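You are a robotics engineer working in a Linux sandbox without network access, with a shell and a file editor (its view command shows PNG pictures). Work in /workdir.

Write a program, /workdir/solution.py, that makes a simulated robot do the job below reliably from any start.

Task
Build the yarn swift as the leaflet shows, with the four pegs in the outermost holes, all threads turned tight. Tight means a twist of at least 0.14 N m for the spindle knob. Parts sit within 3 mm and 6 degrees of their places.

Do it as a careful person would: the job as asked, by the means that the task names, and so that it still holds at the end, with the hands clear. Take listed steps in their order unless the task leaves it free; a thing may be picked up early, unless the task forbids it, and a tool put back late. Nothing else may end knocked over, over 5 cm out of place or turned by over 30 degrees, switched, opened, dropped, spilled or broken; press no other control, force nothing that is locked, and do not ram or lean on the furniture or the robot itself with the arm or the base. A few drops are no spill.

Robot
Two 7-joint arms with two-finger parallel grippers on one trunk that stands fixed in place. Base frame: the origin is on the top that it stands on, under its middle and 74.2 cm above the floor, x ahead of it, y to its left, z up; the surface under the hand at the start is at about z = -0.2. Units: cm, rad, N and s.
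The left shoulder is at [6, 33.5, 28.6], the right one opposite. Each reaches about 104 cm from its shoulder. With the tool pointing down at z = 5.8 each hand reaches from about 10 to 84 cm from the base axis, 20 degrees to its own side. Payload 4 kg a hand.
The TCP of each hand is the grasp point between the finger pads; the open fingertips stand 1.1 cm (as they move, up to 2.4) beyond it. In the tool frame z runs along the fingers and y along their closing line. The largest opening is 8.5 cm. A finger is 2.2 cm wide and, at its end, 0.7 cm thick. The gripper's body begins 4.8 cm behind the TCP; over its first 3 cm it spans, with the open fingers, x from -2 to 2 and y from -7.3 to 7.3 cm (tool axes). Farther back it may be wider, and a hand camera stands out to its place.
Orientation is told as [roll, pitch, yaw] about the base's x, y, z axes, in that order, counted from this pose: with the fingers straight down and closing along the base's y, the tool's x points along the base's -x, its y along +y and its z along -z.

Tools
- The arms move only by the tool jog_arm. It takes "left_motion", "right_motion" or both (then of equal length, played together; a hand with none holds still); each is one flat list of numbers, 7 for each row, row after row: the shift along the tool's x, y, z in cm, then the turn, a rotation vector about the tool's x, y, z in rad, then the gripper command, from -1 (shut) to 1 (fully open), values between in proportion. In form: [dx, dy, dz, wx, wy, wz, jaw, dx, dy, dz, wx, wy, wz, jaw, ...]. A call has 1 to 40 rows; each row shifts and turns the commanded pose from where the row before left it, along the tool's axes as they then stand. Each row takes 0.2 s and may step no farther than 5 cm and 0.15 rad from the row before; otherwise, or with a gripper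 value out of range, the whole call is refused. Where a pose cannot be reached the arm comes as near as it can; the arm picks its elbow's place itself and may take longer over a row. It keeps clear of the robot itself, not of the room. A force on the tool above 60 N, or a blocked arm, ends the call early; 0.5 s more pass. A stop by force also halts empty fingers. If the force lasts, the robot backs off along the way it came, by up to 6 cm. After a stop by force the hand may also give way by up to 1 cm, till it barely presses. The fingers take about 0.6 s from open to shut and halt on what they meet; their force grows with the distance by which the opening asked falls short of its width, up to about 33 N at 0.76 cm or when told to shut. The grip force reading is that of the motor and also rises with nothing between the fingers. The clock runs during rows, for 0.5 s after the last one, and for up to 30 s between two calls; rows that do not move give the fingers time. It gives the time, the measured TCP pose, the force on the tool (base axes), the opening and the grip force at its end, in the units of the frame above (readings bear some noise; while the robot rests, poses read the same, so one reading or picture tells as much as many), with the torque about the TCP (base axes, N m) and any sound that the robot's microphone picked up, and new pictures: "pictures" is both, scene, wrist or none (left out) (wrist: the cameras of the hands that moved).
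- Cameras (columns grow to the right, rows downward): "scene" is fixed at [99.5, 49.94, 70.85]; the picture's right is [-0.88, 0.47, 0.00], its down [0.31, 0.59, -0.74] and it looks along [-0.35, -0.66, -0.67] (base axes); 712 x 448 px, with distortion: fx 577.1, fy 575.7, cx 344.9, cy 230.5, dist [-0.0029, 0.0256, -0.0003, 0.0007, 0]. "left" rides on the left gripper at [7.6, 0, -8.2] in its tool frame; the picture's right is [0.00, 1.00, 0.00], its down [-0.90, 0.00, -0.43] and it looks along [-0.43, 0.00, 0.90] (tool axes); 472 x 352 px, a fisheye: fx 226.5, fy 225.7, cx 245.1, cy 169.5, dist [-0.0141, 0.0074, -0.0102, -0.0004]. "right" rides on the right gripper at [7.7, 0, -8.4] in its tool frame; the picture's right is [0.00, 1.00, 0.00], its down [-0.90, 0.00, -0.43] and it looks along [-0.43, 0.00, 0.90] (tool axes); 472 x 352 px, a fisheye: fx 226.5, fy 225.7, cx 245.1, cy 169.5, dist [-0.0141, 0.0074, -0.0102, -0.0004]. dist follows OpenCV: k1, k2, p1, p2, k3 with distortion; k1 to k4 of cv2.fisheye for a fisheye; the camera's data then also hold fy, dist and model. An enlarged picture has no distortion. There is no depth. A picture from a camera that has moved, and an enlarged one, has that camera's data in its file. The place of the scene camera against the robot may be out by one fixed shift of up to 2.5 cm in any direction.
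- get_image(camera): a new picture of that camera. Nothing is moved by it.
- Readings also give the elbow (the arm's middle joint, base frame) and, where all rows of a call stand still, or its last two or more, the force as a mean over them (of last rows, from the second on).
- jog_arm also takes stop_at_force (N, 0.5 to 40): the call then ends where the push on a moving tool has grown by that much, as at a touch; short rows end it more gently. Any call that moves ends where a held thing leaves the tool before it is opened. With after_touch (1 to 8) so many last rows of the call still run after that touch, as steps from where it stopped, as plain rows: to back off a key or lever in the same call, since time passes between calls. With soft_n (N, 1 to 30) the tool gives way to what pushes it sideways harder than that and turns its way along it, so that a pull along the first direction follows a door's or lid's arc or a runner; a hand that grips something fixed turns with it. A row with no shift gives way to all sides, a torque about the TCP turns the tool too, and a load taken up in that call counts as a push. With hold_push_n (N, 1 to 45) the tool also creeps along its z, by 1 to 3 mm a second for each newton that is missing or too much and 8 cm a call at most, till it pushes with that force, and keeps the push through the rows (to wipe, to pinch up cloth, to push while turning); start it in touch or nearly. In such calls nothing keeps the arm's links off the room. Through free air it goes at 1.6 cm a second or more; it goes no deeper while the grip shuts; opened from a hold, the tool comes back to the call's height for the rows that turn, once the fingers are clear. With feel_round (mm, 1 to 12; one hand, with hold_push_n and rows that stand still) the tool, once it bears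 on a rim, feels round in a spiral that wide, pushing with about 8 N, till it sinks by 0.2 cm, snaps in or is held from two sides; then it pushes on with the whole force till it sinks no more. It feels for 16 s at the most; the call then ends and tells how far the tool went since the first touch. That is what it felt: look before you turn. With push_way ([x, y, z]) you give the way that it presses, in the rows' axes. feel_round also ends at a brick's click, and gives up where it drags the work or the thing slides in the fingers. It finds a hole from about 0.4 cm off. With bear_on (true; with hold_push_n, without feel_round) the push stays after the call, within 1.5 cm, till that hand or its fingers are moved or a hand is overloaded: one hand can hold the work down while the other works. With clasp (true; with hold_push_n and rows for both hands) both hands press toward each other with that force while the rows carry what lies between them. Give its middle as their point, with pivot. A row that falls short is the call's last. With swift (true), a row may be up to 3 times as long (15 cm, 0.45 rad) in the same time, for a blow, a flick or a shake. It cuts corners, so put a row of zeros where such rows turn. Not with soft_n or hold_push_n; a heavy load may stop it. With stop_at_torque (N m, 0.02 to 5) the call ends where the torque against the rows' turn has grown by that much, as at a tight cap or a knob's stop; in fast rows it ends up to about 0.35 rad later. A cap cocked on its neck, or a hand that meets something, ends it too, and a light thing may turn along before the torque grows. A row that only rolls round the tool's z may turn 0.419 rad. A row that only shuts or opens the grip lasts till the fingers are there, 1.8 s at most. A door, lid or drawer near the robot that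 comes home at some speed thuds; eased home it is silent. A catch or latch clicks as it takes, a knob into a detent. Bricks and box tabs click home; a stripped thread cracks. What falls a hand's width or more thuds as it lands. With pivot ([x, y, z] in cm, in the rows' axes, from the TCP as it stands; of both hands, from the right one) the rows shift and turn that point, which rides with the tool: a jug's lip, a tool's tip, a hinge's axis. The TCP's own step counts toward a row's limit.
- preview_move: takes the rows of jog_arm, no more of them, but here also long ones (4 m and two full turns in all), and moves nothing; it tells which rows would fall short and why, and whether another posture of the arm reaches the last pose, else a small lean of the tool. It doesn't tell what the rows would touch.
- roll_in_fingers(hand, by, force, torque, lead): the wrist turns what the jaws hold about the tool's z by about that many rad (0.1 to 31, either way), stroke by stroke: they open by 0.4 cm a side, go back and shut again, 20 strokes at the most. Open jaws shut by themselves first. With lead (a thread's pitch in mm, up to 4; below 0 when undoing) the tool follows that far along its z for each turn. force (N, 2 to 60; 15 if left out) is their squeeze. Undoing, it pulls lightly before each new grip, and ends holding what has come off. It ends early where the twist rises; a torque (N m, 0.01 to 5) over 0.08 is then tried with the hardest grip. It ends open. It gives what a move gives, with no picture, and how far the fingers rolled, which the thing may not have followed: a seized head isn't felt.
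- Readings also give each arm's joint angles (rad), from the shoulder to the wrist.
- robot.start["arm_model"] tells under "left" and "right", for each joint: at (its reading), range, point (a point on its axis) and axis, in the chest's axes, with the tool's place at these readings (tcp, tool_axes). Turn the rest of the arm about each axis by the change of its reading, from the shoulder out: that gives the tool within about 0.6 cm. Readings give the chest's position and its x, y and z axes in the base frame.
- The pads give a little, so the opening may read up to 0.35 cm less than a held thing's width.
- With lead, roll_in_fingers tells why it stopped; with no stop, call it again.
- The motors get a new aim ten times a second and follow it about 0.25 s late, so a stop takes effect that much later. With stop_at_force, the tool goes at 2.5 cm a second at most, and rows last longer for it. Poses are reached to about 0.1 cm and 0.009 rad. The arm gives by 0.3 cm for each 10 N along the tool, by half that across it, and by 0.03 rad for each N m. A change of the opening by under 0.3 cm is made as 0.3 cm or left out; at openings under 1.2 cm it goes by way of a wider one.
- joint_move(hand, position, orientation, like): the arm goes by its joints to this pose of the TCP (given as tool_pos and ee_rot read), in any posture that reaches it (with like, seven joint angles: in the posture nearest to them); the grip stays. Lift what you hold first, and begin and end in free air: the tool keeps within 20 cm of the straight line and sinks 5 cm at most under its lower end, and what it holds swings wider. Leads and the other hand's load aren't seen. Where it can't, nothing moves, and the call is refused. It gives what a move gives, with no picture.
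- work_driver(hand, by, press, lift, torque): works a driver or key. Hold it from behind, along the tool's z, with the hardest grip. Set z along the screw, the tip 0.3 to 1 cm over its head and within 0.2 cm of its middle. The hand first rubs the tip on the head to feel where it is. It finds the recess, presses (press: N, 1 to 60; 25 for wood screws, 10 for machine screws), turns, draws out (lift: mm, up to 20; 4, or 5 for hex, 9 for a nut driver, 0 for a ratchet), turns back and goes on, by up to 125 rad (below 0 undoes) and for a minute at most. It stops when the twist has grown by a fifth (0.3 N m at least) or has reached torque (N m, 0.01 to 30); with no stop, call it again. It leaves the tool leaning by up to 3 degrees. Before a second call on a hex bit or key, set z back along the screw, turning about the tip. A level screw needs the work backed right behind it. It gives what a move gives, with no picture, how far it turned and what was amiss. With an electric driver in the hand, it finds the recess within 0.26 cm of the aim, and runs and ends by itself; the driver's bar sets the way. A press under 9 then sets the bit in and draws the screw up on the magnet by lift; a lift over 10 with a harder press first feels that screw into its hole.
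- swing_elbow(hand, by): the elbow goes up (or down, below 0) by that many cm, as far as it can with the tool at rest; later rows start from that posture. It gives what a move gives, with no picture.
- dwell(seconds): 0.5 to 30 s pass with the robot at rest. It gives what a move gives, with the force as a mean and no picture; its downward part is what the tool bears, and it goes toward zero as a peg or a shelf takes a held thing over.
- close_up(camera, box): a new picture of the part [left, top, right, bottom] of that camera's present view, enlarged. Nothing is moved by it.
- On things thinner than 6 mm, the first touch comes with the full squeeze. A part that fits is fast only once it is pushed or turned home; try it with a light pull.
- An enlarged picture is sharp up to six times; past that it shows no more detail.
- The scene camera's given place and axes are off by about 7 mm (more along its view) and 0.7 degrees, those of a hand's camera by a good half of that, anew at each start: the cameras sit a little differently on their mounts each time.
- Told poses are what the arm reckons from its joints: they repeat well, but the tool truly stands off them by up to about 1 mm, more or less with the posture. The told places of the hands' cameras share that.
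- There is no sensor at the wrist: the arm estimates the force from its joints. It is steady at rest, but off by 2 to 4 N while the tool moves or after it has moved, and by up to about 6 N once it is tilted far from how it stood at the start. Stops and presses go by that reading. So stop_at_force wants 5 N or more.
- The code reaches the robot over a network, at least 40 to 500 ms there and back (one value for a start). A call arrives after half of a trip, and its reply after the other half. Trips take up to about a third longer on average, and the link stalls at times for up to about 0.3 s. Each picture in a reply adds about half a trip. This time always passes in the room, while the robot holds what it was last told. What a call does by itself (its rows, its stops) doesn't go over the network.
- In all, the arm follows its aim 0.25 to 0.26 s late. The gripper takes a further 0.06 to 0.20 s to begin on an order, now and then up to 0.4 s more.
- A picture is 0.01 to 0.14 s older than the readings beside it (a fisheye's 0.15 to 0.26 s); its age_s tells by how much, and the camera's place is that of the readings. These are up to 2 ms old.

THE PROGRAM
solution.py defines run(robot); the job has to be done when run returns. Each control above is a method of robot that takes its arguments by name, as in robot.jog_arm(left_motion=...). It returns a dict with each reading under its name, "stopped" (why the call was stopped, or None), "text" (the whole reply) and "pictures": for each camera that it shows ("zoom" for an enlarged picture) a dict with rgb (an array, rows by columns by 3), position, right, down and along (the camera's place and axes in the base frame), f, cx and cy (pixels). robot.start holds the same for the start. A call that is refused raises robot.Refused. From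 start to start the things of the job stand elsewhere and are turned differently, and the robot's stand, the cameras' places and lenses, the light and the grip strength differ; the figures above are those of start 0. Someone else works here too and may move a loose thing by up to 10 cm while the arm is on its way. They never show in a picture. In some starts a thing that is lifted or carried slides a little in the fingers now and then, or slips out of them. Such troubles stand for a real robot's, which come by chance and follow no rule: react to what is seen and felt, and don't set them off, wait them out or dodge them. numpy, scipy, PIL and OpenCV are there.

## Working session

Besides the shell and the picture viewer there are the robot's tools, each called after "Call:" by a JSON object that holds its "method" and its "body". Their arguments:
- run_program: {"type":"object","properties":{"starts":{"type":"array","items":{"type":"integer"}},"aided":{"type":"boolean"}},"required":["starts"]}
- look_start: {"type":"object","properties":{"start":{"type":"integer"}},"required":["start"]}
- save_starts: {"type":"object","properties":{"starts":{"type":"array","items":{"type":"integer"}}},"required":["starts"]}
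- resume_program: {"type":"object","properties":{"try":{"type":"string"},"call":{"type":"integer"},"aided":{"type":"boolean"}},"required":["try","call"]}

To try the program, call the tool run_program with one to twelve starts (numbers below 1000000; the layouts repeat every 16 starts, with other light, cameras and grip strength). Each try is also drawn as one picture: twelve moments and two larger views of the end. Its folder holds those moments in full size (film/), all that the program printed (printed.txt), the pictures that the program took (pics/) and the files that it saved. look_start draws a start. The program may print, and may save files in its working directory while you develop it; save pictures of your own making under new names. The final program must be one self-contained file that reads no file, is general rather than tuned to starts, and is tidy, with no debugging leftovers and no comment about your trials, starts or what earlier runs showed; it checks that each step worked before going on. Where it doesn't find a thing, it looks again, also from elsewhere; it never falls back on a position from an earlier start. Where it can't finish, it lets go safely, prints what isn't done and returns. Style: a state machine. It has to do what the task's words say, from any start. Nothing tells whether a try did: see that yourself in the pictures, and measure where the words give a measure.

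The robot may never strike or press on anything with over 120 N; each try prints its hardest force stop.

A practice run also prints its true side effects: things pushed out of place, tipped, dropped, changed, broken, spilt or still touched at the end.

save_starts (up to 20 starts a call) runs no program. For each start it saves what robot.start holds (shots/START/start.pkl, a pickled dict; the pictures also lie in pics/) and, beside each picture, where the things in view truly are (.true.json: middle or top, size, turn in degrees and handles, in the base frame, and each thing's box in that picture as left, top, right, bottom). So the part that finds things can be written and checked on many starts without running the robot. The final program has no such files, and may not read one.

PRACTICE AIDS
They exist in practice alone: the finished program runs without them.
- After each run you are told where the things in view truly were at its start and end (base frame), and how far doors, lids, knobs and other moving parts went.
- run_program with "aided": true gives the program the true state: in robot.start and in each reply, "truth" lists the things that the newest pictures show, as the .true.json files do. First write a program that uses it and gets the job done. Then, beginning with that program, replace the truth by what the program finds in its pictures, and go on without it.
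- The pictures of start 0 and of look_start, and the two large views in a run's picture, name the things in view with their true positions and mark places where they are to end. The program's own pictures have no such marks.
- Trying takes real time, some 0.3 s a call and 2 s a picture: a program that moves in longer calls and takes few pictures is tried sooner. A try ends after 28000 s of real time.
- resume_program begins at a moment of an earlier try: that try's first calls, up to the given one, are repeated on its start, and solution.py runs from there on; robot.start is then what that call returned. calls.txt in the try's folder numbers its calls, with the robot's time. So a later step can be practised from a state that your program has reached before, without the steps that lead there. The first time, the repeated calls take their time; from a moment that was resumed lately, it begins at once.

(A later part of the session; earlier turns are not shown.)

View /workdir/runs/066_start571/film.png

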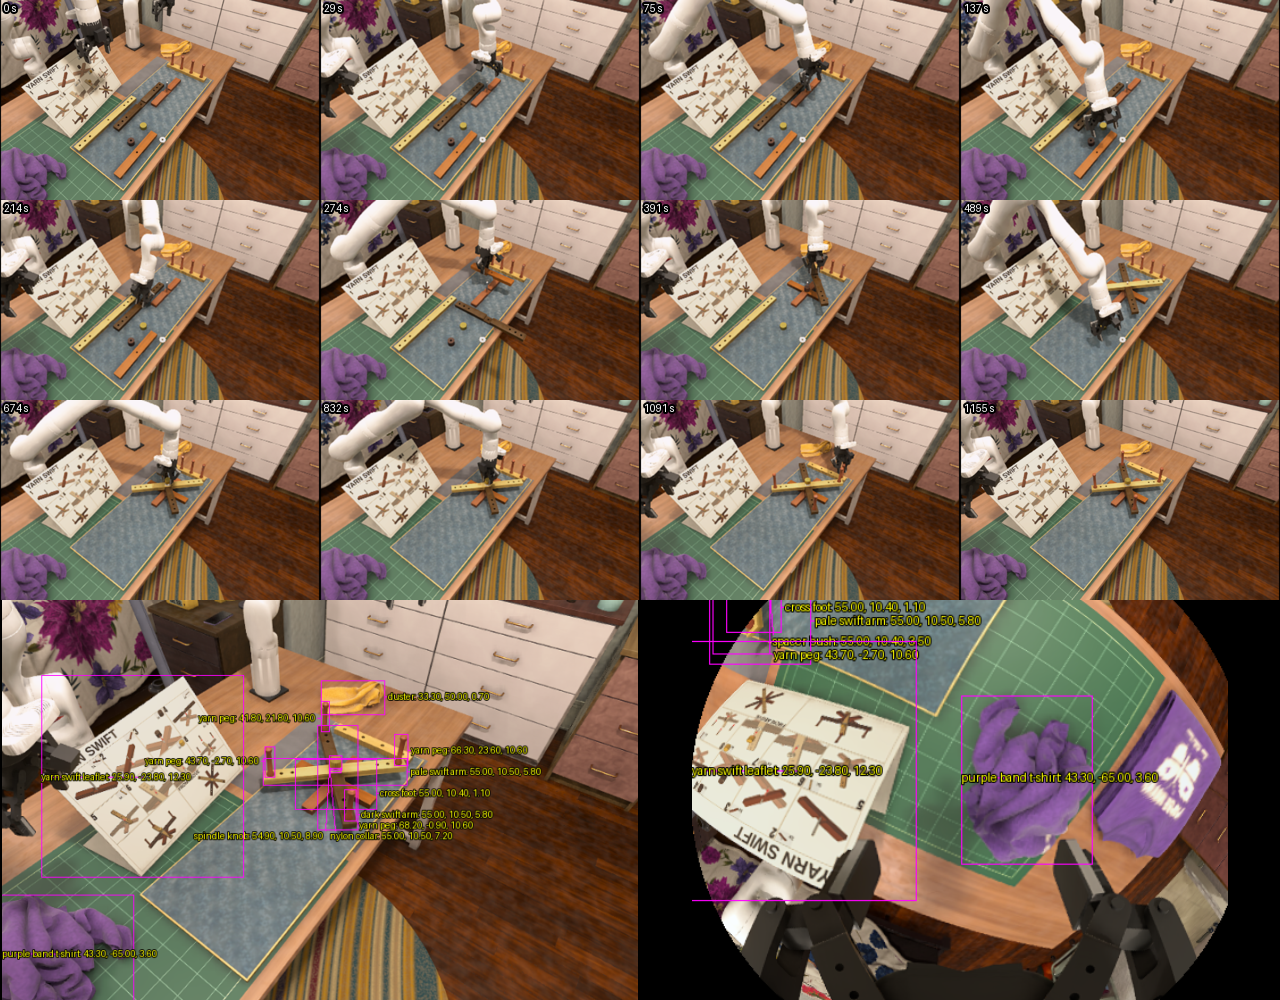

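View /workdir/runs/066_start563/film.png

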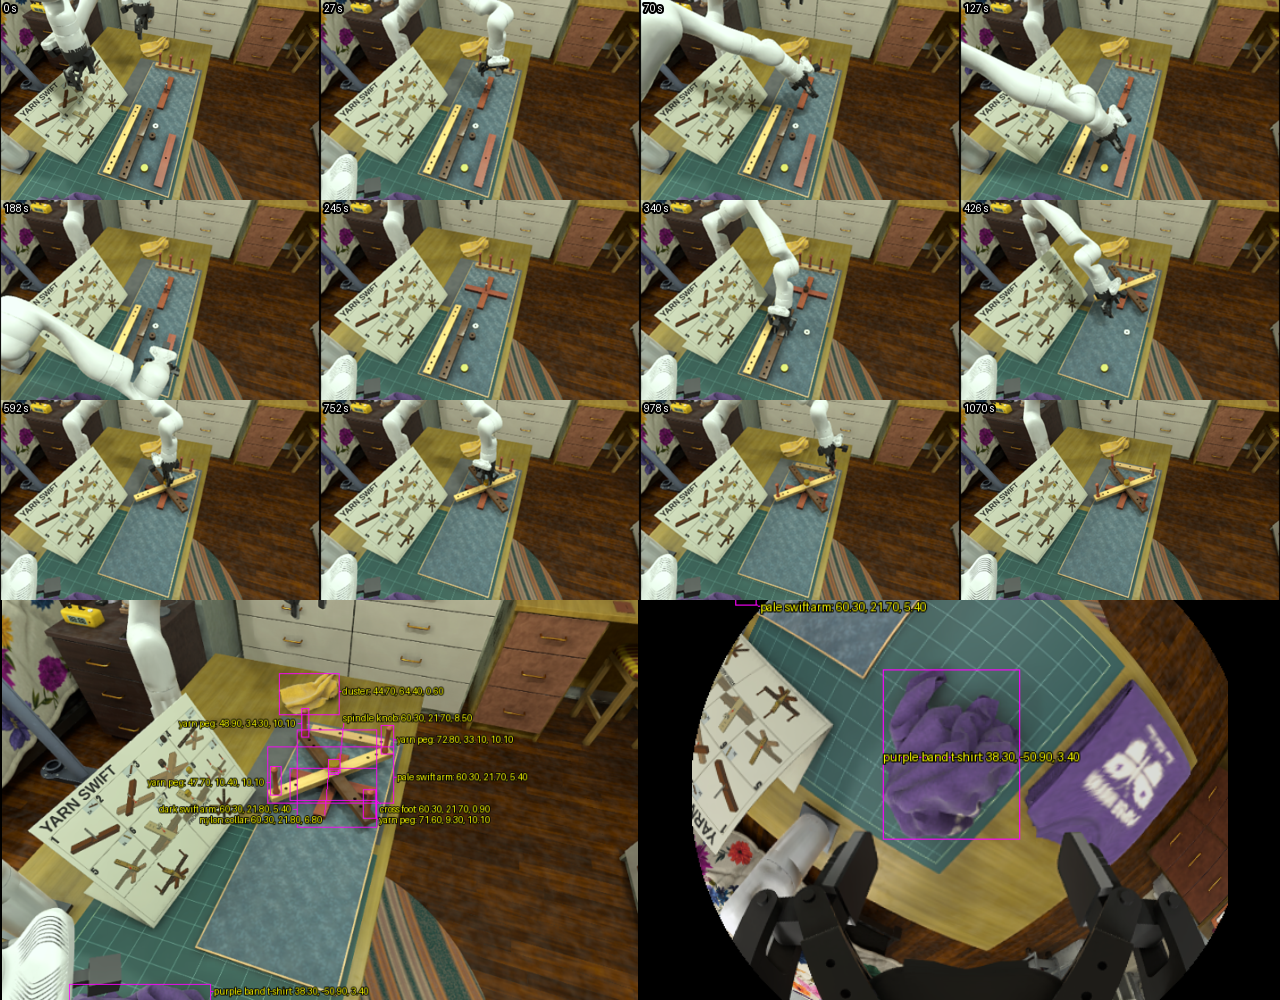

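Call:
{"method": "run_program", "body": {"starts": [572,573,574,575,576,577,578,579,580,581,582,583]}}

```text
start 572: the program ran to its end; ended at 1020 s after 502 calls; force stops 0; side effects: none; picture: runs/067_start572/film.png
truly, at the start (base frame, cm): cross foot middle [72.8, -4.4, 1.0], turned 91.0 degrees; spacer bush middle [70.8, 11.7, 1.8], turned 38.0 degrees; dark swift arm middle [65.3, 2.8, 1.4], turned 93.0 degrees; pale swift arm middle [45.0, -1.9, 1.4], turned 85.0 degrees; nylon collar middle [59.9, -8.4, 0.9], turned 32.0 degrees; yarn peg middle [65.4, 45.3, 6.1], turned 91.0 degrees; yarn peg middle [58.8, 45.2, 6.1], turned 91.0 degrees; yarn peg middle [52.2, 45.1, 6.1], turned 91.0 degrees; yarn peg middle [45.7, 45.0, 6.1], turned 91.0 degrees; spindle knob middle [53.0, -18.4, 1.5], turned -148.0 degrees; yarn swift leaflet middle [22.1, 0.6, 12.3], turned 73.0 degrees; swift base middle [55.8, 24.3, 4.8], turned 91.0 degrees; duster middle [37.6, 66.0, 1.0], its own corners [[43.4, 64.0, 0.8], [42.8, 72.1, -0.4], [29.7, 59.3, -0.4], [35.0, 52.2, -0.2]], 32% lying open; yarn swift project board middle [56.0, 10.2, 0.9], turned 91.0 degrees
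truly, at the end (base frame, cm): cross foot middle [56.0, 24.2, 1.4], turned 3.0 degrees; dark swift arm middle [56.0, 24.2, 5.9], turned -43.0 degrees; pale swift arm middle [56.0, 24.2, 5.9], turned -133.0 degrees; nylon collar middle [56.0, 24.2, 7.3], turned 58.0 degrees; yarn peg middle [67.6, 36.5, 10.6], turned 62.0 degrees; yarn peg middle [43.7, 35.7, 10.6], turned 92.0 degrees; yarn peg middle [68.3, 12.6, 10.6], turned 124.0 degrees; yarn peg middle [44.4, 11.9, 10.6], turned 47.0 degrees; spindle knob middle [56.0, 24.2, 9.0], turned -110.0 degrees; purple band t-shirt middle [38.2, -49.5, 3.9], its own corners (two of the hem, then the upper outer ends) [[51.2, -49.4, 0.0], [37.4, -52.0, -0.3], [48.3, -37.1, -0.4], [46.2, -55.8, -0.4]], the middle of its top edge [25.3, -46.8, 0.0], 13% lying open; duster middle [37.6, 66.0, 1.0], its own corners [[43.4, 64.0, 0.8], [42.8, 72.1, -0.4], [29.7, 59.3, -0.4], [35.0, 52.2, -0.2]], 32% lying open; swift base middle [56.0, 24.2, 4.8], turned 92.0 degrees
The swift is built.

start 573: the program ran to its end; ended at 1305 s after 651 calls; force stops 0; side effects: none; picture: runs/067_start573/film.png
truly, at the start (base frame, cm): cross foot middle [66.9, -27.3, 1.4], turned 81.0 degrees; spacer bush middle [75.4, -10.2, 1.0], turned -83.0 degrees; dark swift arm middle [52.6, -16.5, 1.4], turned 88.0 degrees; pale swift arm middle [45.6, -16.2, 1.4], turned 88.0 degrees; nylon collar middle [62.1, 0.4, 0.9], turned 119.0 degrees; yarn peg middle [68.5, 36.2, 6.1], turned 88.0 degrees; yarn peg middle [62.0, 36.5, 6.1], turned 88.0 degrees; yarn peg middle [55.5, 36.7, 6.1], turned 88.0 degrees; yarn peg middle [49.0, 36.9, 6.1], turned 88.0 degrees; spindle knob middle [59.9, -15.4, 1.5],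 turned -94.0 degrees; yarn swift leaflet middle [22.1, -4.1, 13.1], turned 101.0 degrees; yarn swift project board middle [57.5, 2.0, 0.9], turned 88.0 degrees; swift base middle [58.0, 15.9, 4.7], turned 88.0 degrees
truly, at the end (base frame, cm): cross foot middle [58.1, 15.6, 1.4], turned -2.0 degrees; spacer bush middle [58.1, 15.6, 3.6], turned -109.0 degrees; dark swift arm middle [58.1, 15.6, 5.9], turned 133.0 degrees; pale swift arm middle [58.1, 15.6, 5.9], turned -137.0 degrees; nylon collar middle [58.1, 15.6, 7.2], turned 127.0 degrees; yarn peg middle [70.3, 27.1, 10.5], turned 88.0 degrees; yarn peg middle [46.6, 27.8, 10.5], turned 88.0 degrees; yarn peg middle [69.6, 3.3, 10.5], turned 13.0 degrees; yarn peg middle [45.9, 4.1, 10.5], turned 73.0 degrees; spindle knob middle [58.1, 15.6, 8.9], turned -48.0 degrees; purple band t-shirt middle [36.8, -56.8, 3.9], its own corners (two of the hem, then the upper outer ends) [[49.9, -57.4, 0.0], [35.9, -59.3, -0.3], [47.5, -45.0, -0.4], [44.5, -63.5, -0.4]], the middle of its top edge [24.1, -53.5, 0.0], 13% lying open; duster middle [41.9, 58.5, 1.0], its own corners [[47.6, 56.3, 0.8], [47.3, 64.4, -0.4], [33.6, 52.3, -0.4], [38.6, 44.9, -0.2]], 32% lying open
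bush: it is nowhere in sight
collar: stopped in row 5 (left hand): the held thing left the tool; the commanded pose is now the measured one
pale arm: stopped in row 4 (left hand): the held thing left the tool; the commanded pose is now the measured one
pale arm: stopped in row 4 (left hand): the held thing left the tool; the commanded pose is now the measured one
The swift is built.

start 574: the program ran to its end; ended at 2077 s after 984 calls; force stops 0; side effects: none; picture: runs/067_start574/film.png
truly, at the start (base frame, cm): cross foot middle [68.0, -36.4, 1.6], turned 90.0 degrees; spacer bush middle [63.5, -27.3, 2.0], turned 80.0 degrees; dark swift arm middle [53.4, -31.1, 1.6], turned 90.0 degrees; pale swift arm middle [46.4, -31.1, 1.6], turned 90.0 degrees; nylon collar middle [61.3, -14.1, 1.2], turned -64.0 degrees; yarn peg middle [67.9, 22.7, 6.4], turned 90.0 degrees; yarn peg middle [61.3, 22.7, 6.4], turned 90.0 degrees; yarn peg middle [54.7, 22.8, 6.4], turned 90.0 degrees; yarn peg middle [48.1, 22.8, 6.4], turned 90.0 degrees; spindle knob middle [73.2, -27.7, 1.7], turned 34.0 degrees; yarn swift leaflet middle [27.7, -31.4, 13.6], turned 93.0 degrees; duster middle [40.5, 43.7, 1.3], its own corners [[46.2, 41.6, 1.0], [45.7, 49.8, -0.2], [32.4, 37.2, -0.2], [37.6, 30.0, 0.0]], 32% lying open; yarn swift project board middle [57.8, -12.3, 1.2], turned 90.0 degrees; swift base middle [57.9, 1.8, 5.0], turned 90.0 degrees
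truly, at the end (base frame, cm): cross foot middle [58.0, 1.8, 1.6], turned -1.0 degrees; spacer bush middle [63.5, -27.3, 2.0], turned 80.0 degrees; dark swift arm middle [53.4, -31.1, 1.6], turned 90.0 degrees; pale swift arm middle [46.4, -31.1, 1.6], turned 90.0 degrees; nylon collar middle [61.3, -14.1, 1.2], turned -64.0 degrees; yarn peg middle [67.9, 22.7, 6.4], turned 90.0 degrees; yarn peg middle [61.3, 22.7, 6.4], turned 90.0 degrees; yarn peg middle [54.7, 22.8, 6.4], turned 90.0 degrees; yarn peg middle [48.1, 22.8, 6.4], turned 90.0 degrees; spindle knob middle [73.2, -27.7, 1.7], turned 34.0 degrees; swift base middle [58.0, 1.8, 5.0], turned 89.0 degrees; yarn swift project board middle [57.8, -12.3, 1.2], turned 90.0 degrees; yarn swift leaflet middle [27.7, -31.4, 13.6], turned 93.0 degrees; purple band t-shirt middle [38.9, -71.7, 4.1], its own corners (two of the hem, then the upper outer ends) [[52.0, -71.8, 0.2], [38.2, -74.2, -0.1], [49.3, -59.5, -0.1], [46.8, -78.2, -0.1]], the middle of its top edge [26.1, -68.8, 0.3], 13% lying open; duster middle [40.5, 43.7, 1.3], its own corners [[46.2, 41.6, 1.0], [45.7, 49.8, -0.2], [32.4, 37.2, -0.2], [37.6, 30.0, 0.0]], 32% lying open
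bush: it is nowhere in sight
bush: it is nowhere in sight
bush: it is nowhere in sight
bush: it is nowhere in sight
bush: it is nowhere in sight
bush: it is nowhere in sight
bush: it is nowhere in sight
bush: it is nowhere in sight
bush: it is nowhere in sight
bush: it is nowhere in sight
bush: it is nowhere in sight
bush: it is nowhere in sight
Not done: bush, dark arm, pale arm, collar, knob, peg 1, peg 2, peg 3, peg 4

start 575: the program ran to its end; ended at 1199 s after 553 calls; force stops 0; side effects: none; picture: runs/067_start575/film.png
truly, at the start (base frame, cm): cross foot middle [70.2, -17.9, 1.4], turned 97.0 degrees; spacer bush middle [61.4, 8.1, 1.8], turned -30.0 degrees; dark swift arm middle [54.3, -14.3, 1.4], turned 97.0 degrees; pale swift arm middle [46.9, -15.2, 1.4], turned 97.0 degrees; nylon collar middle [59.1, 2.0, 0.9], turned 162.0 degrees; yarn peg middle [62.6, 43.8, 6.3], turned 97.0 degrees; yarn peg middle [55.7, 43.0, 6.3], turned 97.0 degrees; yarn peg middle [48.8, 42.2, 6.3], turned 97.0 degrees; yarn peg middle [41.9, 41.4, 6.3], turned 97.0 degrees; spindle knob middle [59.9, -11.2, 1.5], turned -33.0 degrees; yarn swift leaflet middle [19.3, -4.1, 12.9], turned 101.0 degrees; swift base middle [54.7, 20.7, 4.9], turned 97.0 degrees; yarn swift project board middle [56.5, 5.9, 0.9], turned 97.0 degrees
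truly, at the end (base frame, cm): cross foot middle [55.0, 20.8, 1.4], turned 4.0 degrees; spacer bush middle [55.0, 20.8, 3.8], turned -109.0 degrees; dark swift arm middle [55.0, 20.8, 6.1], turned 139.0 degrees; pale swift arm middle [55.0, 20.8, 6.1], turned -132.0 degrees; nylon collar middle [55.0, 20.8, 7.6], turned -177.0 degrees; yarn peg middle [41.6, 32.7, 11.1], turned 18.0 degrees; yarn peg middle [66.8, 34.2, 11.1], turned 123.0 degrees; yarn peg middle [43.1, 7.6, 11.1], turned 63.0 degrees; yarn peg middle [68.4, 9.0, 11.1], turned 108.0 degrees; spindle knob middle [55.0, 20.8, 9.4], turned 7.0 degrees; purple band t-shirt middle [44.9, -55.3, 3.8], its own corners (two of the hem, then the upper outer ends) [[57.9, -53.9, -0.2], [44.4, -57.8, -0.4], [53.7, -42.0, -0.5], [53.5, -60.8, -0.5]], the middle of its top edge [31.8, -53.9, -0.1], 13% lying open; duster middle [32.5, 59.5, 0.9], its own corners [[38.5, 58.1, 0.6], [37.0, 66.1, -0.5], [25.3, 52.0, -0.5], [31.3, 45.5, -0.4]], 32% lying open
The swift is built.

start 576: the program ran to its end; ended at 1223 s after 554 calls; force stops 0; side effects: none; picture: runs/067_start576/film.png
truly, at the start (base frame, cm): cross foot middle [76.2, -40.5, 1.6], turned 97.0 degrees; spacer bush middle [70.6, -10.2, 2.1], turned -25.0 degrees; dark swift arm middle [51.5, -20.8, 1.7], turned 90.0 degrees; pale swift arm middle [44.9, -25.7, 1.7], turned 94.0 degrees; nylon collar middle [68.0, -24.9, 1.2], turned -100.0 degrees; yarn peg middle [65.9, 24.7, 6.6], turned 93.0 degrees; yarn peg middle [59.1, 24.3, 6.6], turned 93.0 degrees; yarn peg middle [52.3, 23.9, 6.6], turned 93.0 degrees; yarn peg middle [45.4, 23.5, 6.6], turned 93.0 degrees; spindle knob middle [60.9, -38.3,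 1.8], turned -6.0 degrees; yarn swift leaflet middle [24.7, -30.4, 12.9], turned 85.0 degrees; yarn swift project board middle [57.8, -12.2, 1.2], turned 93.0 degrees; swift base middle [56.9, 2.4, 5.2], turned 93.0 degrees; duster middle [36.9, 42.6, 1.3], its own corners [[42.8, 40.9, 1.0], [41.7, 49.0, -0.2], [29.3, 35.6, -0.2], [34.9, 28.7, 0.0]], 32% lying open
truly, at the end (base frame, cm): cross foot middle [57.4, 2.8, 1.7], turned -177.0 degrees; spacer bush middle [57.4, 2.8, 4.1], turned -41.0 degrees; dark swift arm middle [57.4, 2.8, 6.4], turned -42.0 degrees; pale swift arm middle [57.4, 2.8, 6.4], turned 48.0 degrees; nylon collar middle [57.4, 2.8, 7.9], turned -75.0 degrees; yarn peg middle [44.3, 14.6, 11.3], turned 33.0 degrees; yarn peg middle [69.2, 15.8, 11.3], turned 124.0 degrees; yarn peg middle [45.6, -10.2, 11.3], turned 22.0 degrees; yarn peg middle [70.5, -9.0, 11.3], turned 48.0 degrees; spindle knob middle [57.4, 2.8, 9.6], turned -32.0 degrees; duster middle [36.9, 42.6, 1.3], its own corners [[42.8, 40.9, 1.0], [41.7, 49.0, -0.2], [29.3, 35.6, -0.2], [34.9, 28.7, 0.0]], 32% lying open; purple band t-shirt middle [42.8, -72.7, 4.1], its own corners (two of the hem, then the upper outer ends) [[55.9, -72.0, 0.2], [42.2, -75.2, -0.1], [52.4, -59.9, -0.1], [51.1, -78.6, -0.1]], the middle of its top edge [29.8, -70.6, 0.3], 13% lying open; yarn swift leaflet middle [24.7, -30.4, 12.9], turned 85.0 degrees
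The swift is built.

start 577: the program ran to its end; ended at 1179 s after 511 calls; force stops 0; side effects: none; picture: runs/067_start577/film.png
truly, at the start (base frame, cm): cross foot middle [69.9, -28.3, 1.2], turned 78.0 degrees; spacer bush middle [56.2, -13.5, 1.5], turned -63.0 degrees; dark swift arm middle [50.8, -20.2, 1.2], turned 86.0 degrees; pale swift arm middle [43.7, -19.7, 1.2], turned 86.0 degrees; nylon collar middle [56.9, -6.3, 0.7], turned -49.0 degrees; yarn peg middle [68.7, 32.6, 5.9], turned 86.0 degrees; yarn peg middle [62.1, 33.0, 5.9], turned 86.0 degrees; yarn peg middle [55.5, 33.5, 5.9], turned 86.0 degrees; yarn peg middle [49.0, 34.0, 5.9], turned 86.0 degrees; spindle knob middle [72.1, -11.0, 1.0], turned 67.0 degrees; yarn swift leaflet middle [23.3, -4.4, 12.8], turned 90.0 degrees; yarn swift project board middle [56.4, -1.7, 0.7], turned 86.0 degrees; swift base middle [57.4, 12.4, 4.5], turned 86.0 degrees
truly, at the end (base frame, cm): cross foot middle [57.5, 12.4, 1.2], turned -3.0 degrees; spacer bush middle [57.4, 12.4, 3.4], turned -62.0 degrees; dark swift arm middle [57.4, 12.4, 5.7], turned 133.0 degrees; pale swift arm middle [57.4, 12.4, 5.7], turned 43.0 degrees; nylon collar middle [57.4, 12.4, 7.1], turned -32.0 degrees; yarn peg middle [69.9, 23.9, 10.4], turned 88.0 degrees; yarn peg middle [45.9, 24.9, 10.4], turned 88.0 degrees; yarn peg middle [68.9, 0.0, 10.4], turned 13.0 degrees; yarn peg middle [45.0, 0.9, 10.4], turned 73.0 degrees; spindle knob middle [57.5, 12.4, 8.8], turned 80.0 degrees; duster middle [42.7, 55.3, 0.8], its own corners [[48.3, 52.9, 0.5], [48.3, 61.1, -0.7], [34.2, 49.4, -0.7], [38.9, 41.8, -0.5]], 32% lying open; purple band t-shirt middle [33.7, -59.8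, 3.6], its own corners (two of the hem, then the upper outer ends) [[46.7, -60.7, -0.3], [32.7, -62.2, -0.6], [44.8, -48.3, -0.6], [41.1, -66.7, -0.6]], the middle of its top edge [21.1, -56.0, -0.2], 13% lying open
The swift is built.

start 578: the program ran to its end; ended at 1298 s after 577 calls; force stops 0; side effects: none; picture: runs/067_start578/film.png
truly, at the start (base frame, cm): cross foot middle [67.6, -18.8, 1.1], turned 92.0 degrees; spacer bush middle [53.0, -23.0, 1.4], turned 92.0 degrees; dark swift arm middle [53.4, 5.9, 1.1], turned 85.0 degrees; pale swift arm middle [46.0, -12.6, 1.1], turned 85.0 degrees; nylon collar middle [64.6, 7.2, 0.6], turned 50.0 degrees; yarn peg middle [71.4, 39.5, 5.8], turned 85.0 degrees; yarn peg middle [64.8, 40.0, 5.8], turned 85.0 degrees; yarn peg middle [58.3, 40.5, 5.8], turned 85.0 degrees; yarn peg middle [51.7, 41.1, 5.8], turned 85.0 degrees; spindle knob middle [59.2, -13.2, 1.2], turned -66.0 degrees; yarn swift leaflet middle [22.7, -3.9, 12.0], turned 77.0 degrees; swift base middle [59.9, 19.4, 4.4], turned 85.0 degrees; yarn swift project board middle [58.8, 5.3, 0.6], turned 85.0 degrees; duster middle [45.6, 62.4, 0.7], its own corners [[51.2, 59.9, 0.4], [51.3, 68.1, -0.8], [37.1, 56.5, -0.8], [41.7, 48.9, -0.6]], 32% lying open
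truly, at the end (base frame, cm): cross foot middle [60.0, 19.3, 1.1], turned -4.0 degrees; dark swift arm middle [59.9, 19.3, 5.6], turned -49.0 degrees; pale swift arm middle [59.9, 19.3, 5.6], turned -139.0 degrees; nylon collar middle [60.0, 19.4, 7.0], turned 48.0 degrees; yarn peg middle [72.8, 30.6, 10.3], turned 71.0 degrees; yarn peg middle [48.7, 32.1, 10.3], turned 101.0 degrees; yarn peg middle [71.1, 6.6, 10.3], turned 27.0 degrees; yarn peg middle [47.1, 8.2, 10.3], turned 116.0 degrees; spindle knob middle [60.0, 19.3, 8.7], turned 174.0 degrees; purple band t-shirt middle [35.5, -52.6, 3.5], its own corners (two of the hem, then the upper outer ends) [[48.6, -53.7, -0.4], [34.6, -55.0, -0.7], [46.8, -41.2, -0.7], [42.9, -59.6, -0.7]], the middle of its top edge [23.0, -48.7, -0.3], 13% lying open; duster middle [45.6, 62.4, 0.7], its own corners [[51.2, 59.9, 0.4], [51.3, 68.1, -0.8], [37.1, 56.5, -0.8], [41.7, 48.9, -0.6]], 32% lying open
dark arm: stopped in row 5 (left hand): the held thing left the tool; the commanded pose is now the measured one
The swift is built.

start 579: the program ran to its end; ended at 1111 s after 505 calls; force stops 0; side effects: none; picture: runs/067_start579/film.png
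truly, at the start (base frame, cm): cross foot middle [68.8, -16.7, 0.9], turned 87.0 degrees; spacer bush middle [60.3, -7.8, 1.3], turned 76.0 degrees; dark swift arm middle [54.5, -10.9, 0.9], turned 87.0 degrees; pale swift arm middle [47.5, -10.6, 0.9], turned 87.0 degrees; nylon collar middle [60.2, -1.5, 0.5], turned 123.0 degrees; yarn peg middle [71.2, 42.1, 5.6], turned 87.0 degrees; yarn peg middle [64.6, 42.4, 5.6], turned 87.0 degrees; yarn peg middle [58.0, 42.7, 5.6], turned 87.0 degrees; yarn peg middle [51.5, 43.1, 5.6], turned 87.0 degrees; spindle knob middle [61.1, -23.2, 1.0], turned -4.0 degrees; yarn swift leaflet middle [25.7, -4.8, 13.1], turned 80.0 degrees; swift base middle [60.3, 21.8, 4.3], turned 87.0 degrees; yarn swift project board middle [59.7, 7.7, 0.5], turned 87.0 degrees; duster middle [44.7, 64.4, 0.6], its own corners [[50.4, 62.1, 0.3], [50.2, 70.3, -0.9], [36.3, 58.2, -0.9], [41.3, 50.8, -0.7]], 32% lying open
truly, at the end (base frame, cm): cross foot middle [60.3, 21.6, 0.9], turned -3.0 degrees; dark swift arm middle [60.3, 21.6, 5.4], turned 132.0 degrees; pale swift arm middle [60.3, 21.6, 5.4], turned -138.0 degrees; nylon collar middle [60.3, 21.6, 6.8], turned 145.0 degrees; yarn peg middle [49.0, 34.3, 10.1], turned 41.0 degrees; yarn peg middle [72.9, 32.9, 10.1], turned 56.0 degrees; yarn peg middle [47.7, 10.4, 10.1], turned -19.0 degrees; yarn peg middle [71.5, 9.0, 10.1], turned 11.0 degrees; spindle knob middle [60.3, 21.6, 8.5], turned 74.0 degrees; purple band t-shirt middle [38.3, -50.9, 3.4], its own corners (two of the hem, then the upper outer ends) [[51.4, -51.6, -0.5], [37.4, -53.3, -0.8], [49.2, -39.1, -0.8], [45.9, -57.7, -0.8]], the middle of its top edge [25.7, -47.4, -0.4], 13% lying open; duster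 middle [44.7, 64.4, 0.6], its own corners [[50.4, 62.1, 0.3], [50.2, 70.3, -0.9], [36.3, 58.2, -0.9], [41.3, 50.8, -0.7]], 32% lying open
The swift is built.

start 580: the program ran to its end; ended at 1076 s after 548 calls; force stops 0; side effects: none; picture: runs/067_start580/film.png
truly, at the start (base frame, cm): cross foot middle [68.9, -16.8, 1.6], turned 95.0 degrees; spacer bush middle [61.1, 1.6, 2.0], turned 68.0 degrees; dark swift arm middle [53.7, -12.8, 1.6], turned 95.0 degrees; pale swift arm middle [46.6, -13.4, 1.6], turned 95.0 degrees; nylon collar middle [69.7, 2.6, 1.1], turned 1.0 degrees; yarn peg middle [63.3, 42.9, 6.4], turned 95.0 degrees; yarn peg middle [56.7, 42.4, 6.4], turned 95.0 degrees; yarn peg middle [50.0, 41.8, 6.4], turned 95.0 degrees; yarn peg middle [43.3, 41.2, 6.4], turned 95.0 degrees; spindle knob middle [61.6, -24.9, 1.7], turned 113.0 degrees; swift base middle [55.2, 20.9, 5.0], turned 95.0 degrees; yarn swift leaflet middle [18.9, -5.5, 12.0], turned 94.0 degrees; duster middle [34.0, 60.9, 1.2], its own corners [[40.0, 59.3, 0.9], [38.7, 67.4, -0.3], [26.6, 53.6, -0.3], [32.4, 46.9, -0.1]], 32% lying open; yarn swift project board middle [56.4, 6.6, 1.1], turned 95.0 degrees
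truly, at the end (base frame, cm): cross foot middle [55.4, 20.8, 1.6], turned 6.0 degrees; dark swift arm middle [55.4, 20.8, 6.2], turned 140.0 degrees; pale swift arm middle [55.3, 20.8, 6.2], turned -130.0 degrees; nylon collar middle [55.3, 20.7, 7.6], turned 14.0 degrees; yarn peg middle [66.3, 34.0, 10.9], turned 110.0 degrees; yarn peg middle [42.1, 31.8, 11.0], turned 80.0 degrees; yarn peg middle [68.6, 9.8, 11.0], turned 110.0 degrees; yarn peg middle [44.3, 7.6, 10.9], turned -40.0 degrees; spindle knob middle [55.4, 20.7, 9.3], turned 42.0 degrees; purple band t-shirt middle [43.0, -54.2, 4.0], its own corners (two of the hem, then the upper outer ends) [[56.0, -53.2, 0.1], [42.4, -56.8, -0.2], [52.2, -41.2, -0.2], [51.4, -60.0, -0.2]], the middle of its top edge [30.0, -52.5, 0.2], 13% lying open; duster middle [34.0, 60.9, 1.2], its own corners [[40.0, 59.3, 0.9], [38.7, 67.4, -0.3], [26.6, 53.6, -0.3], [32.4, 46.9, -0.1]], 32% lying open
The swift is built.

start 581: the program ran to its end; ended at 1103 s after 562 calls; force stops 0; side effects: none; picture: runs/067_start581/film.png
truly, at the start (base frame, cm): cross foot middle [69.6, -15.5, 1.4], turned 90.0 degrees; spacer bush middle [70.4, 7.2, 1.8], turned -141.0 degrees; dark swift arm middle [54.5, -10.1, 1.4], turned 90.0 degrees; pale swift arm middle [47.2, -10.1, 1.4], turned 90.0 degrees; nylon collar middle [64.2, 2.0, 0.9], turned -111.0 degrees; yarn peg middle [69.2, 45.6, 6.3], turned 90.0 degrees; yarn peg middle [62.4, 45.6, 6.3], turned 90.0 degrees; yarn peg middle [55.5, 45.6, 6.3], turned 90.0 degrees; yarn peg middle [48.7, 45.6, 6.3], turned 90.0 degrees; spindle knob middle [74.4, -1.9, 1.5], turned 146.0 degrees; purple band t-shirt middle [40.3, -50.1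, 3.8], its own corners (two of the hem, then the upper outer ends) [[53.3, -50.2, -0.1], [39.5, -52.6, -0.4], [50.6, -37.9, -0.5], [48.2, -56.6, -0.5]], the middle of its top edge [27.4, -47.2, -0.1], 13% lying open; swift base middle [58.9, 24.0, 4.9], turned 90.0 degrees; yarn swift project board middle [58.9, 9.4, 0.9], turned 90.0 degrees; folded purple t-shirt middle [56.1, -80.7, 2.4], turned 91.0 degrees; folded purple t-shirt middle [55.4, -80.0, 0.3], turned 89.0 degrees; duster middle [41.4, 65.3, 0.9], its own corners [[47.1, 63.3, 0.7], [46.5, 71.4, -0.5], [33.3, 58.8, -0.5], [38.5, 51.6, -0.3]], 32% lying open
truly, at the end (base frame, cm): cross foot middle [58.9, 23.9, 1.4], turned 0.0 degrees; dark swift arm middle [58.9, 23.9, 6.1], turned 135.0 degrees; pale swift arm middle [58.9, 23.9, 6.0], turned -135.0 degrees; nylon collar middle [58.9, 23.9, 7.5], turned -95.0 degrees; yarn peg middle [71.3, 36.3, 10.9], turned 75.0 degrees; yarn peg middle [46.5, 36.2, 10.9], turned 150.0 degrees; yarn peg middle [71.3, 11.5, 10.9], turned 105.0 degrees; yarn peg middle [46.5, 11.5, 10.9], turned -30.0 degrees; spindle knob middle [58.9, 23.9, 9.3], turned 99.0 degrees; purple band t-shirt middle [40.3, -50.1, 3.8], its own corners (two of the hem, then the upper outer ends) [[53.3, -50.2, -0.1], [39.5, -52.6, -0.4], [50.6, -37.9, -0.5], [48.2, -56.6, -0.5]], the middle of its top edge [27.4, -47.2, -0.1], 13% lying open; duster middle [41.4, 65.3, 0.9], its own corners [[47.1, 63.3, 0.7], [46.5, 71.4, -0.5], [33.3, 58.8, -0.5], [38.5, 51.6, -0.3]], 32% lying open; swift base middle [58.9, 23.9, 4.9], turned 91.0 degrees
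The swift is built.

start 582: the program ran to its end; ended at 1010 s after 513 calls; force stops 0; side effects: none; picture: runs/067_start582/film.png
truly, at the start (base frame, cm): cross foot middle [68.2, -25.3, 1.1], turned 88.0 degrees; spacer bush middle [64.0, -6.0, 1.5], turned -136.0 degrees; dark swift arm middle [53.4, -19.5, 1.1], turned 88.0 degrees; pale swift arm middle [45.0, -23.5, 1.1], turned -92.0 degrees; nylon collar middle [59.3, -22.8, 0.6], turned 177.0 degrees; yarn peg middle [69.7, 35.1, 6.0], turned 88.0 degrees; yarn peg middle [63.0, 35.3, 6.0], turned 88.0 degrees; yarn peg middle [56.2, 35.5, 6.0], turned 88.0 degrees; yarn peg middle [49.5, 35.8, 6.0], turned 88.0 degrees; spindle knob middle [73.4, -19.0, 1.2], turned 123.0 degrees; swift base middle [58.9, 14.0, 4.6], turned 88.0 degrees; yarn swift leaflet middle [24.3, -4.3, 11.5], turned 94.0 degrees; yarn swift project board middle [58.4, -0.4, 0.6], turned 88.0 degrees
truly, at the end (base frame, cm): cross foot middle [58.8, 13.9, 1.1], turned -2.0 degrees; dark swift arm middle [58.8, 13.9, 5.8], turned 133.0 degrees; pale swift arm middle [58.8, 13.9, 5.7], turned -137.0 degrees; nylon collar middle [58.8, 13.9, 7.2], turned -153.0 degrees; yarn peg middle [47.0, 26.6, 10.6], turned 117.0 degrees; yarn peg middle [71.4, 25.8, 10.6], turned 59.0 degrees; yarn peg middle [46.0, 2.1, 10.6], turned -17.0 degrees; yarn peg middle [70.5, 1.2, 10.6], turned 103.0 degrees; spindle knob middle [58.8, 14.0, 8.9], turned 157.0 degrees; purple band t-shirt middle [37.9, -59.3, 3.6], its own corners (two of the hem, then the upper outer ends) [[50.9, -59.8, -0.4], [37.0, -61.7, -0.6], [48.6, -47.4, -0.7], [45.6, -66.0, -0.7]], the middle of its top edge [25.2, -56.0, -0.3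], 13% lying open; duster middle [42.7, 56.1, 0.7], its own corners [[48.4, 53.8, 0.4], [48.0, 62.0, -0.7], [34.4, 49.8, -0.7], [39.4, 42.4, -0.6]], 32% lying open
The swift is built.

start 583: the program ran to its end; ended at 1159 s after 572 calls; force stops 0; side effects: none; picture: runs/067_start583/film.png
truly, at the start (base frame, cm): cross foot middle [75.1, -31.2, 1.4], turned -94.0 degrees; spacer bush middle [63.3, -13.3, 2.0], turned 15.0 degrees; dark swift arm middle [54.2, -26.5, 1.6], turned 95.0 degrees; pale swift arm middle [48.4, -32.0, 1.6], turned 91.0 degrees; nylon collar middle [65.9, -29.4, 1.1], turned 144.0 degrees; yarn peg middle [63.7, 27.9, 6.2], turned 95.0 degrees; yarn peg middle [57.2, 27.3, 6.2], turned 95.0 degrees; yarn peg middle [50.7, 26.8, 6.2], turned 95.0 degrees; yarn peg middle [44.2, 26.2, 6.2], turned 95.0 degrees; spindle knob middle [62.3, -8.2, 1.7], turned 2.0 degrees; yarn swift leaflet middle [26.5, -22.2, 13.4], turned 93.0 degrees; yarn swift project board middle [56.8, -7.5, 1.1], turned 95.0 degrees; swift base middle [55.7, 6.4, 4.9], turned 95.0 degrees
truly, at the end (base frame, cm): cross foot middle [55.7, 6.5, 1.6], turned -178.0 degrees; spacer bush middle [55.7, 6.5, 3.8], turned 56.0 degrees; dark swift arm middle [55.7, 6.6, 6.1], turned -44.0 degrees; pale swift arm middle [55.7, 6.5, 6.0], turned 46.0 degrees; nylon collar middle [55.7, 6.5, 7.4], turned 178.0 degrees; yarn peg middle [43.5, 18.2, 10.7], turned 43.0 degrees; yarn peg middle [67.3, 18.7, 10.7], turned 121.0 degrees; yarn peg middle [44.0, -5.5, 10.7], turned 2.0 degrees; yarn peg middle [67.8, -5.0, 10.7], turned 17.0 degrees; spindle knob middle [55.7, 6.5, 9.1], turned -103.0 degrees; duster middle [34.6, 46.7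, 1.2], its own corners [[40.5, 45.2, 0.9], [39.2, 53.2, -0.2], [27.1, 39.5, -0.2], [32.9, 32.8, 0.0]], 32% lying open; purple band t-shirt middle [43.4, -68.4, 4.1], its own corners (two of the hem, then the upper outer ends) [[56.4, -67.4, 0.2], [42.8, -70.9, -0.1], [52.6, -55.3, -0.2], [51.8, -74.1, -0.2]], the middle of its top edge [30.4, -66.6, 0.2], 13% lying open; yarn swift leaflet middle [26.5, -22.2, 13.4], turned 93.0 degrees
The swift is built.
```

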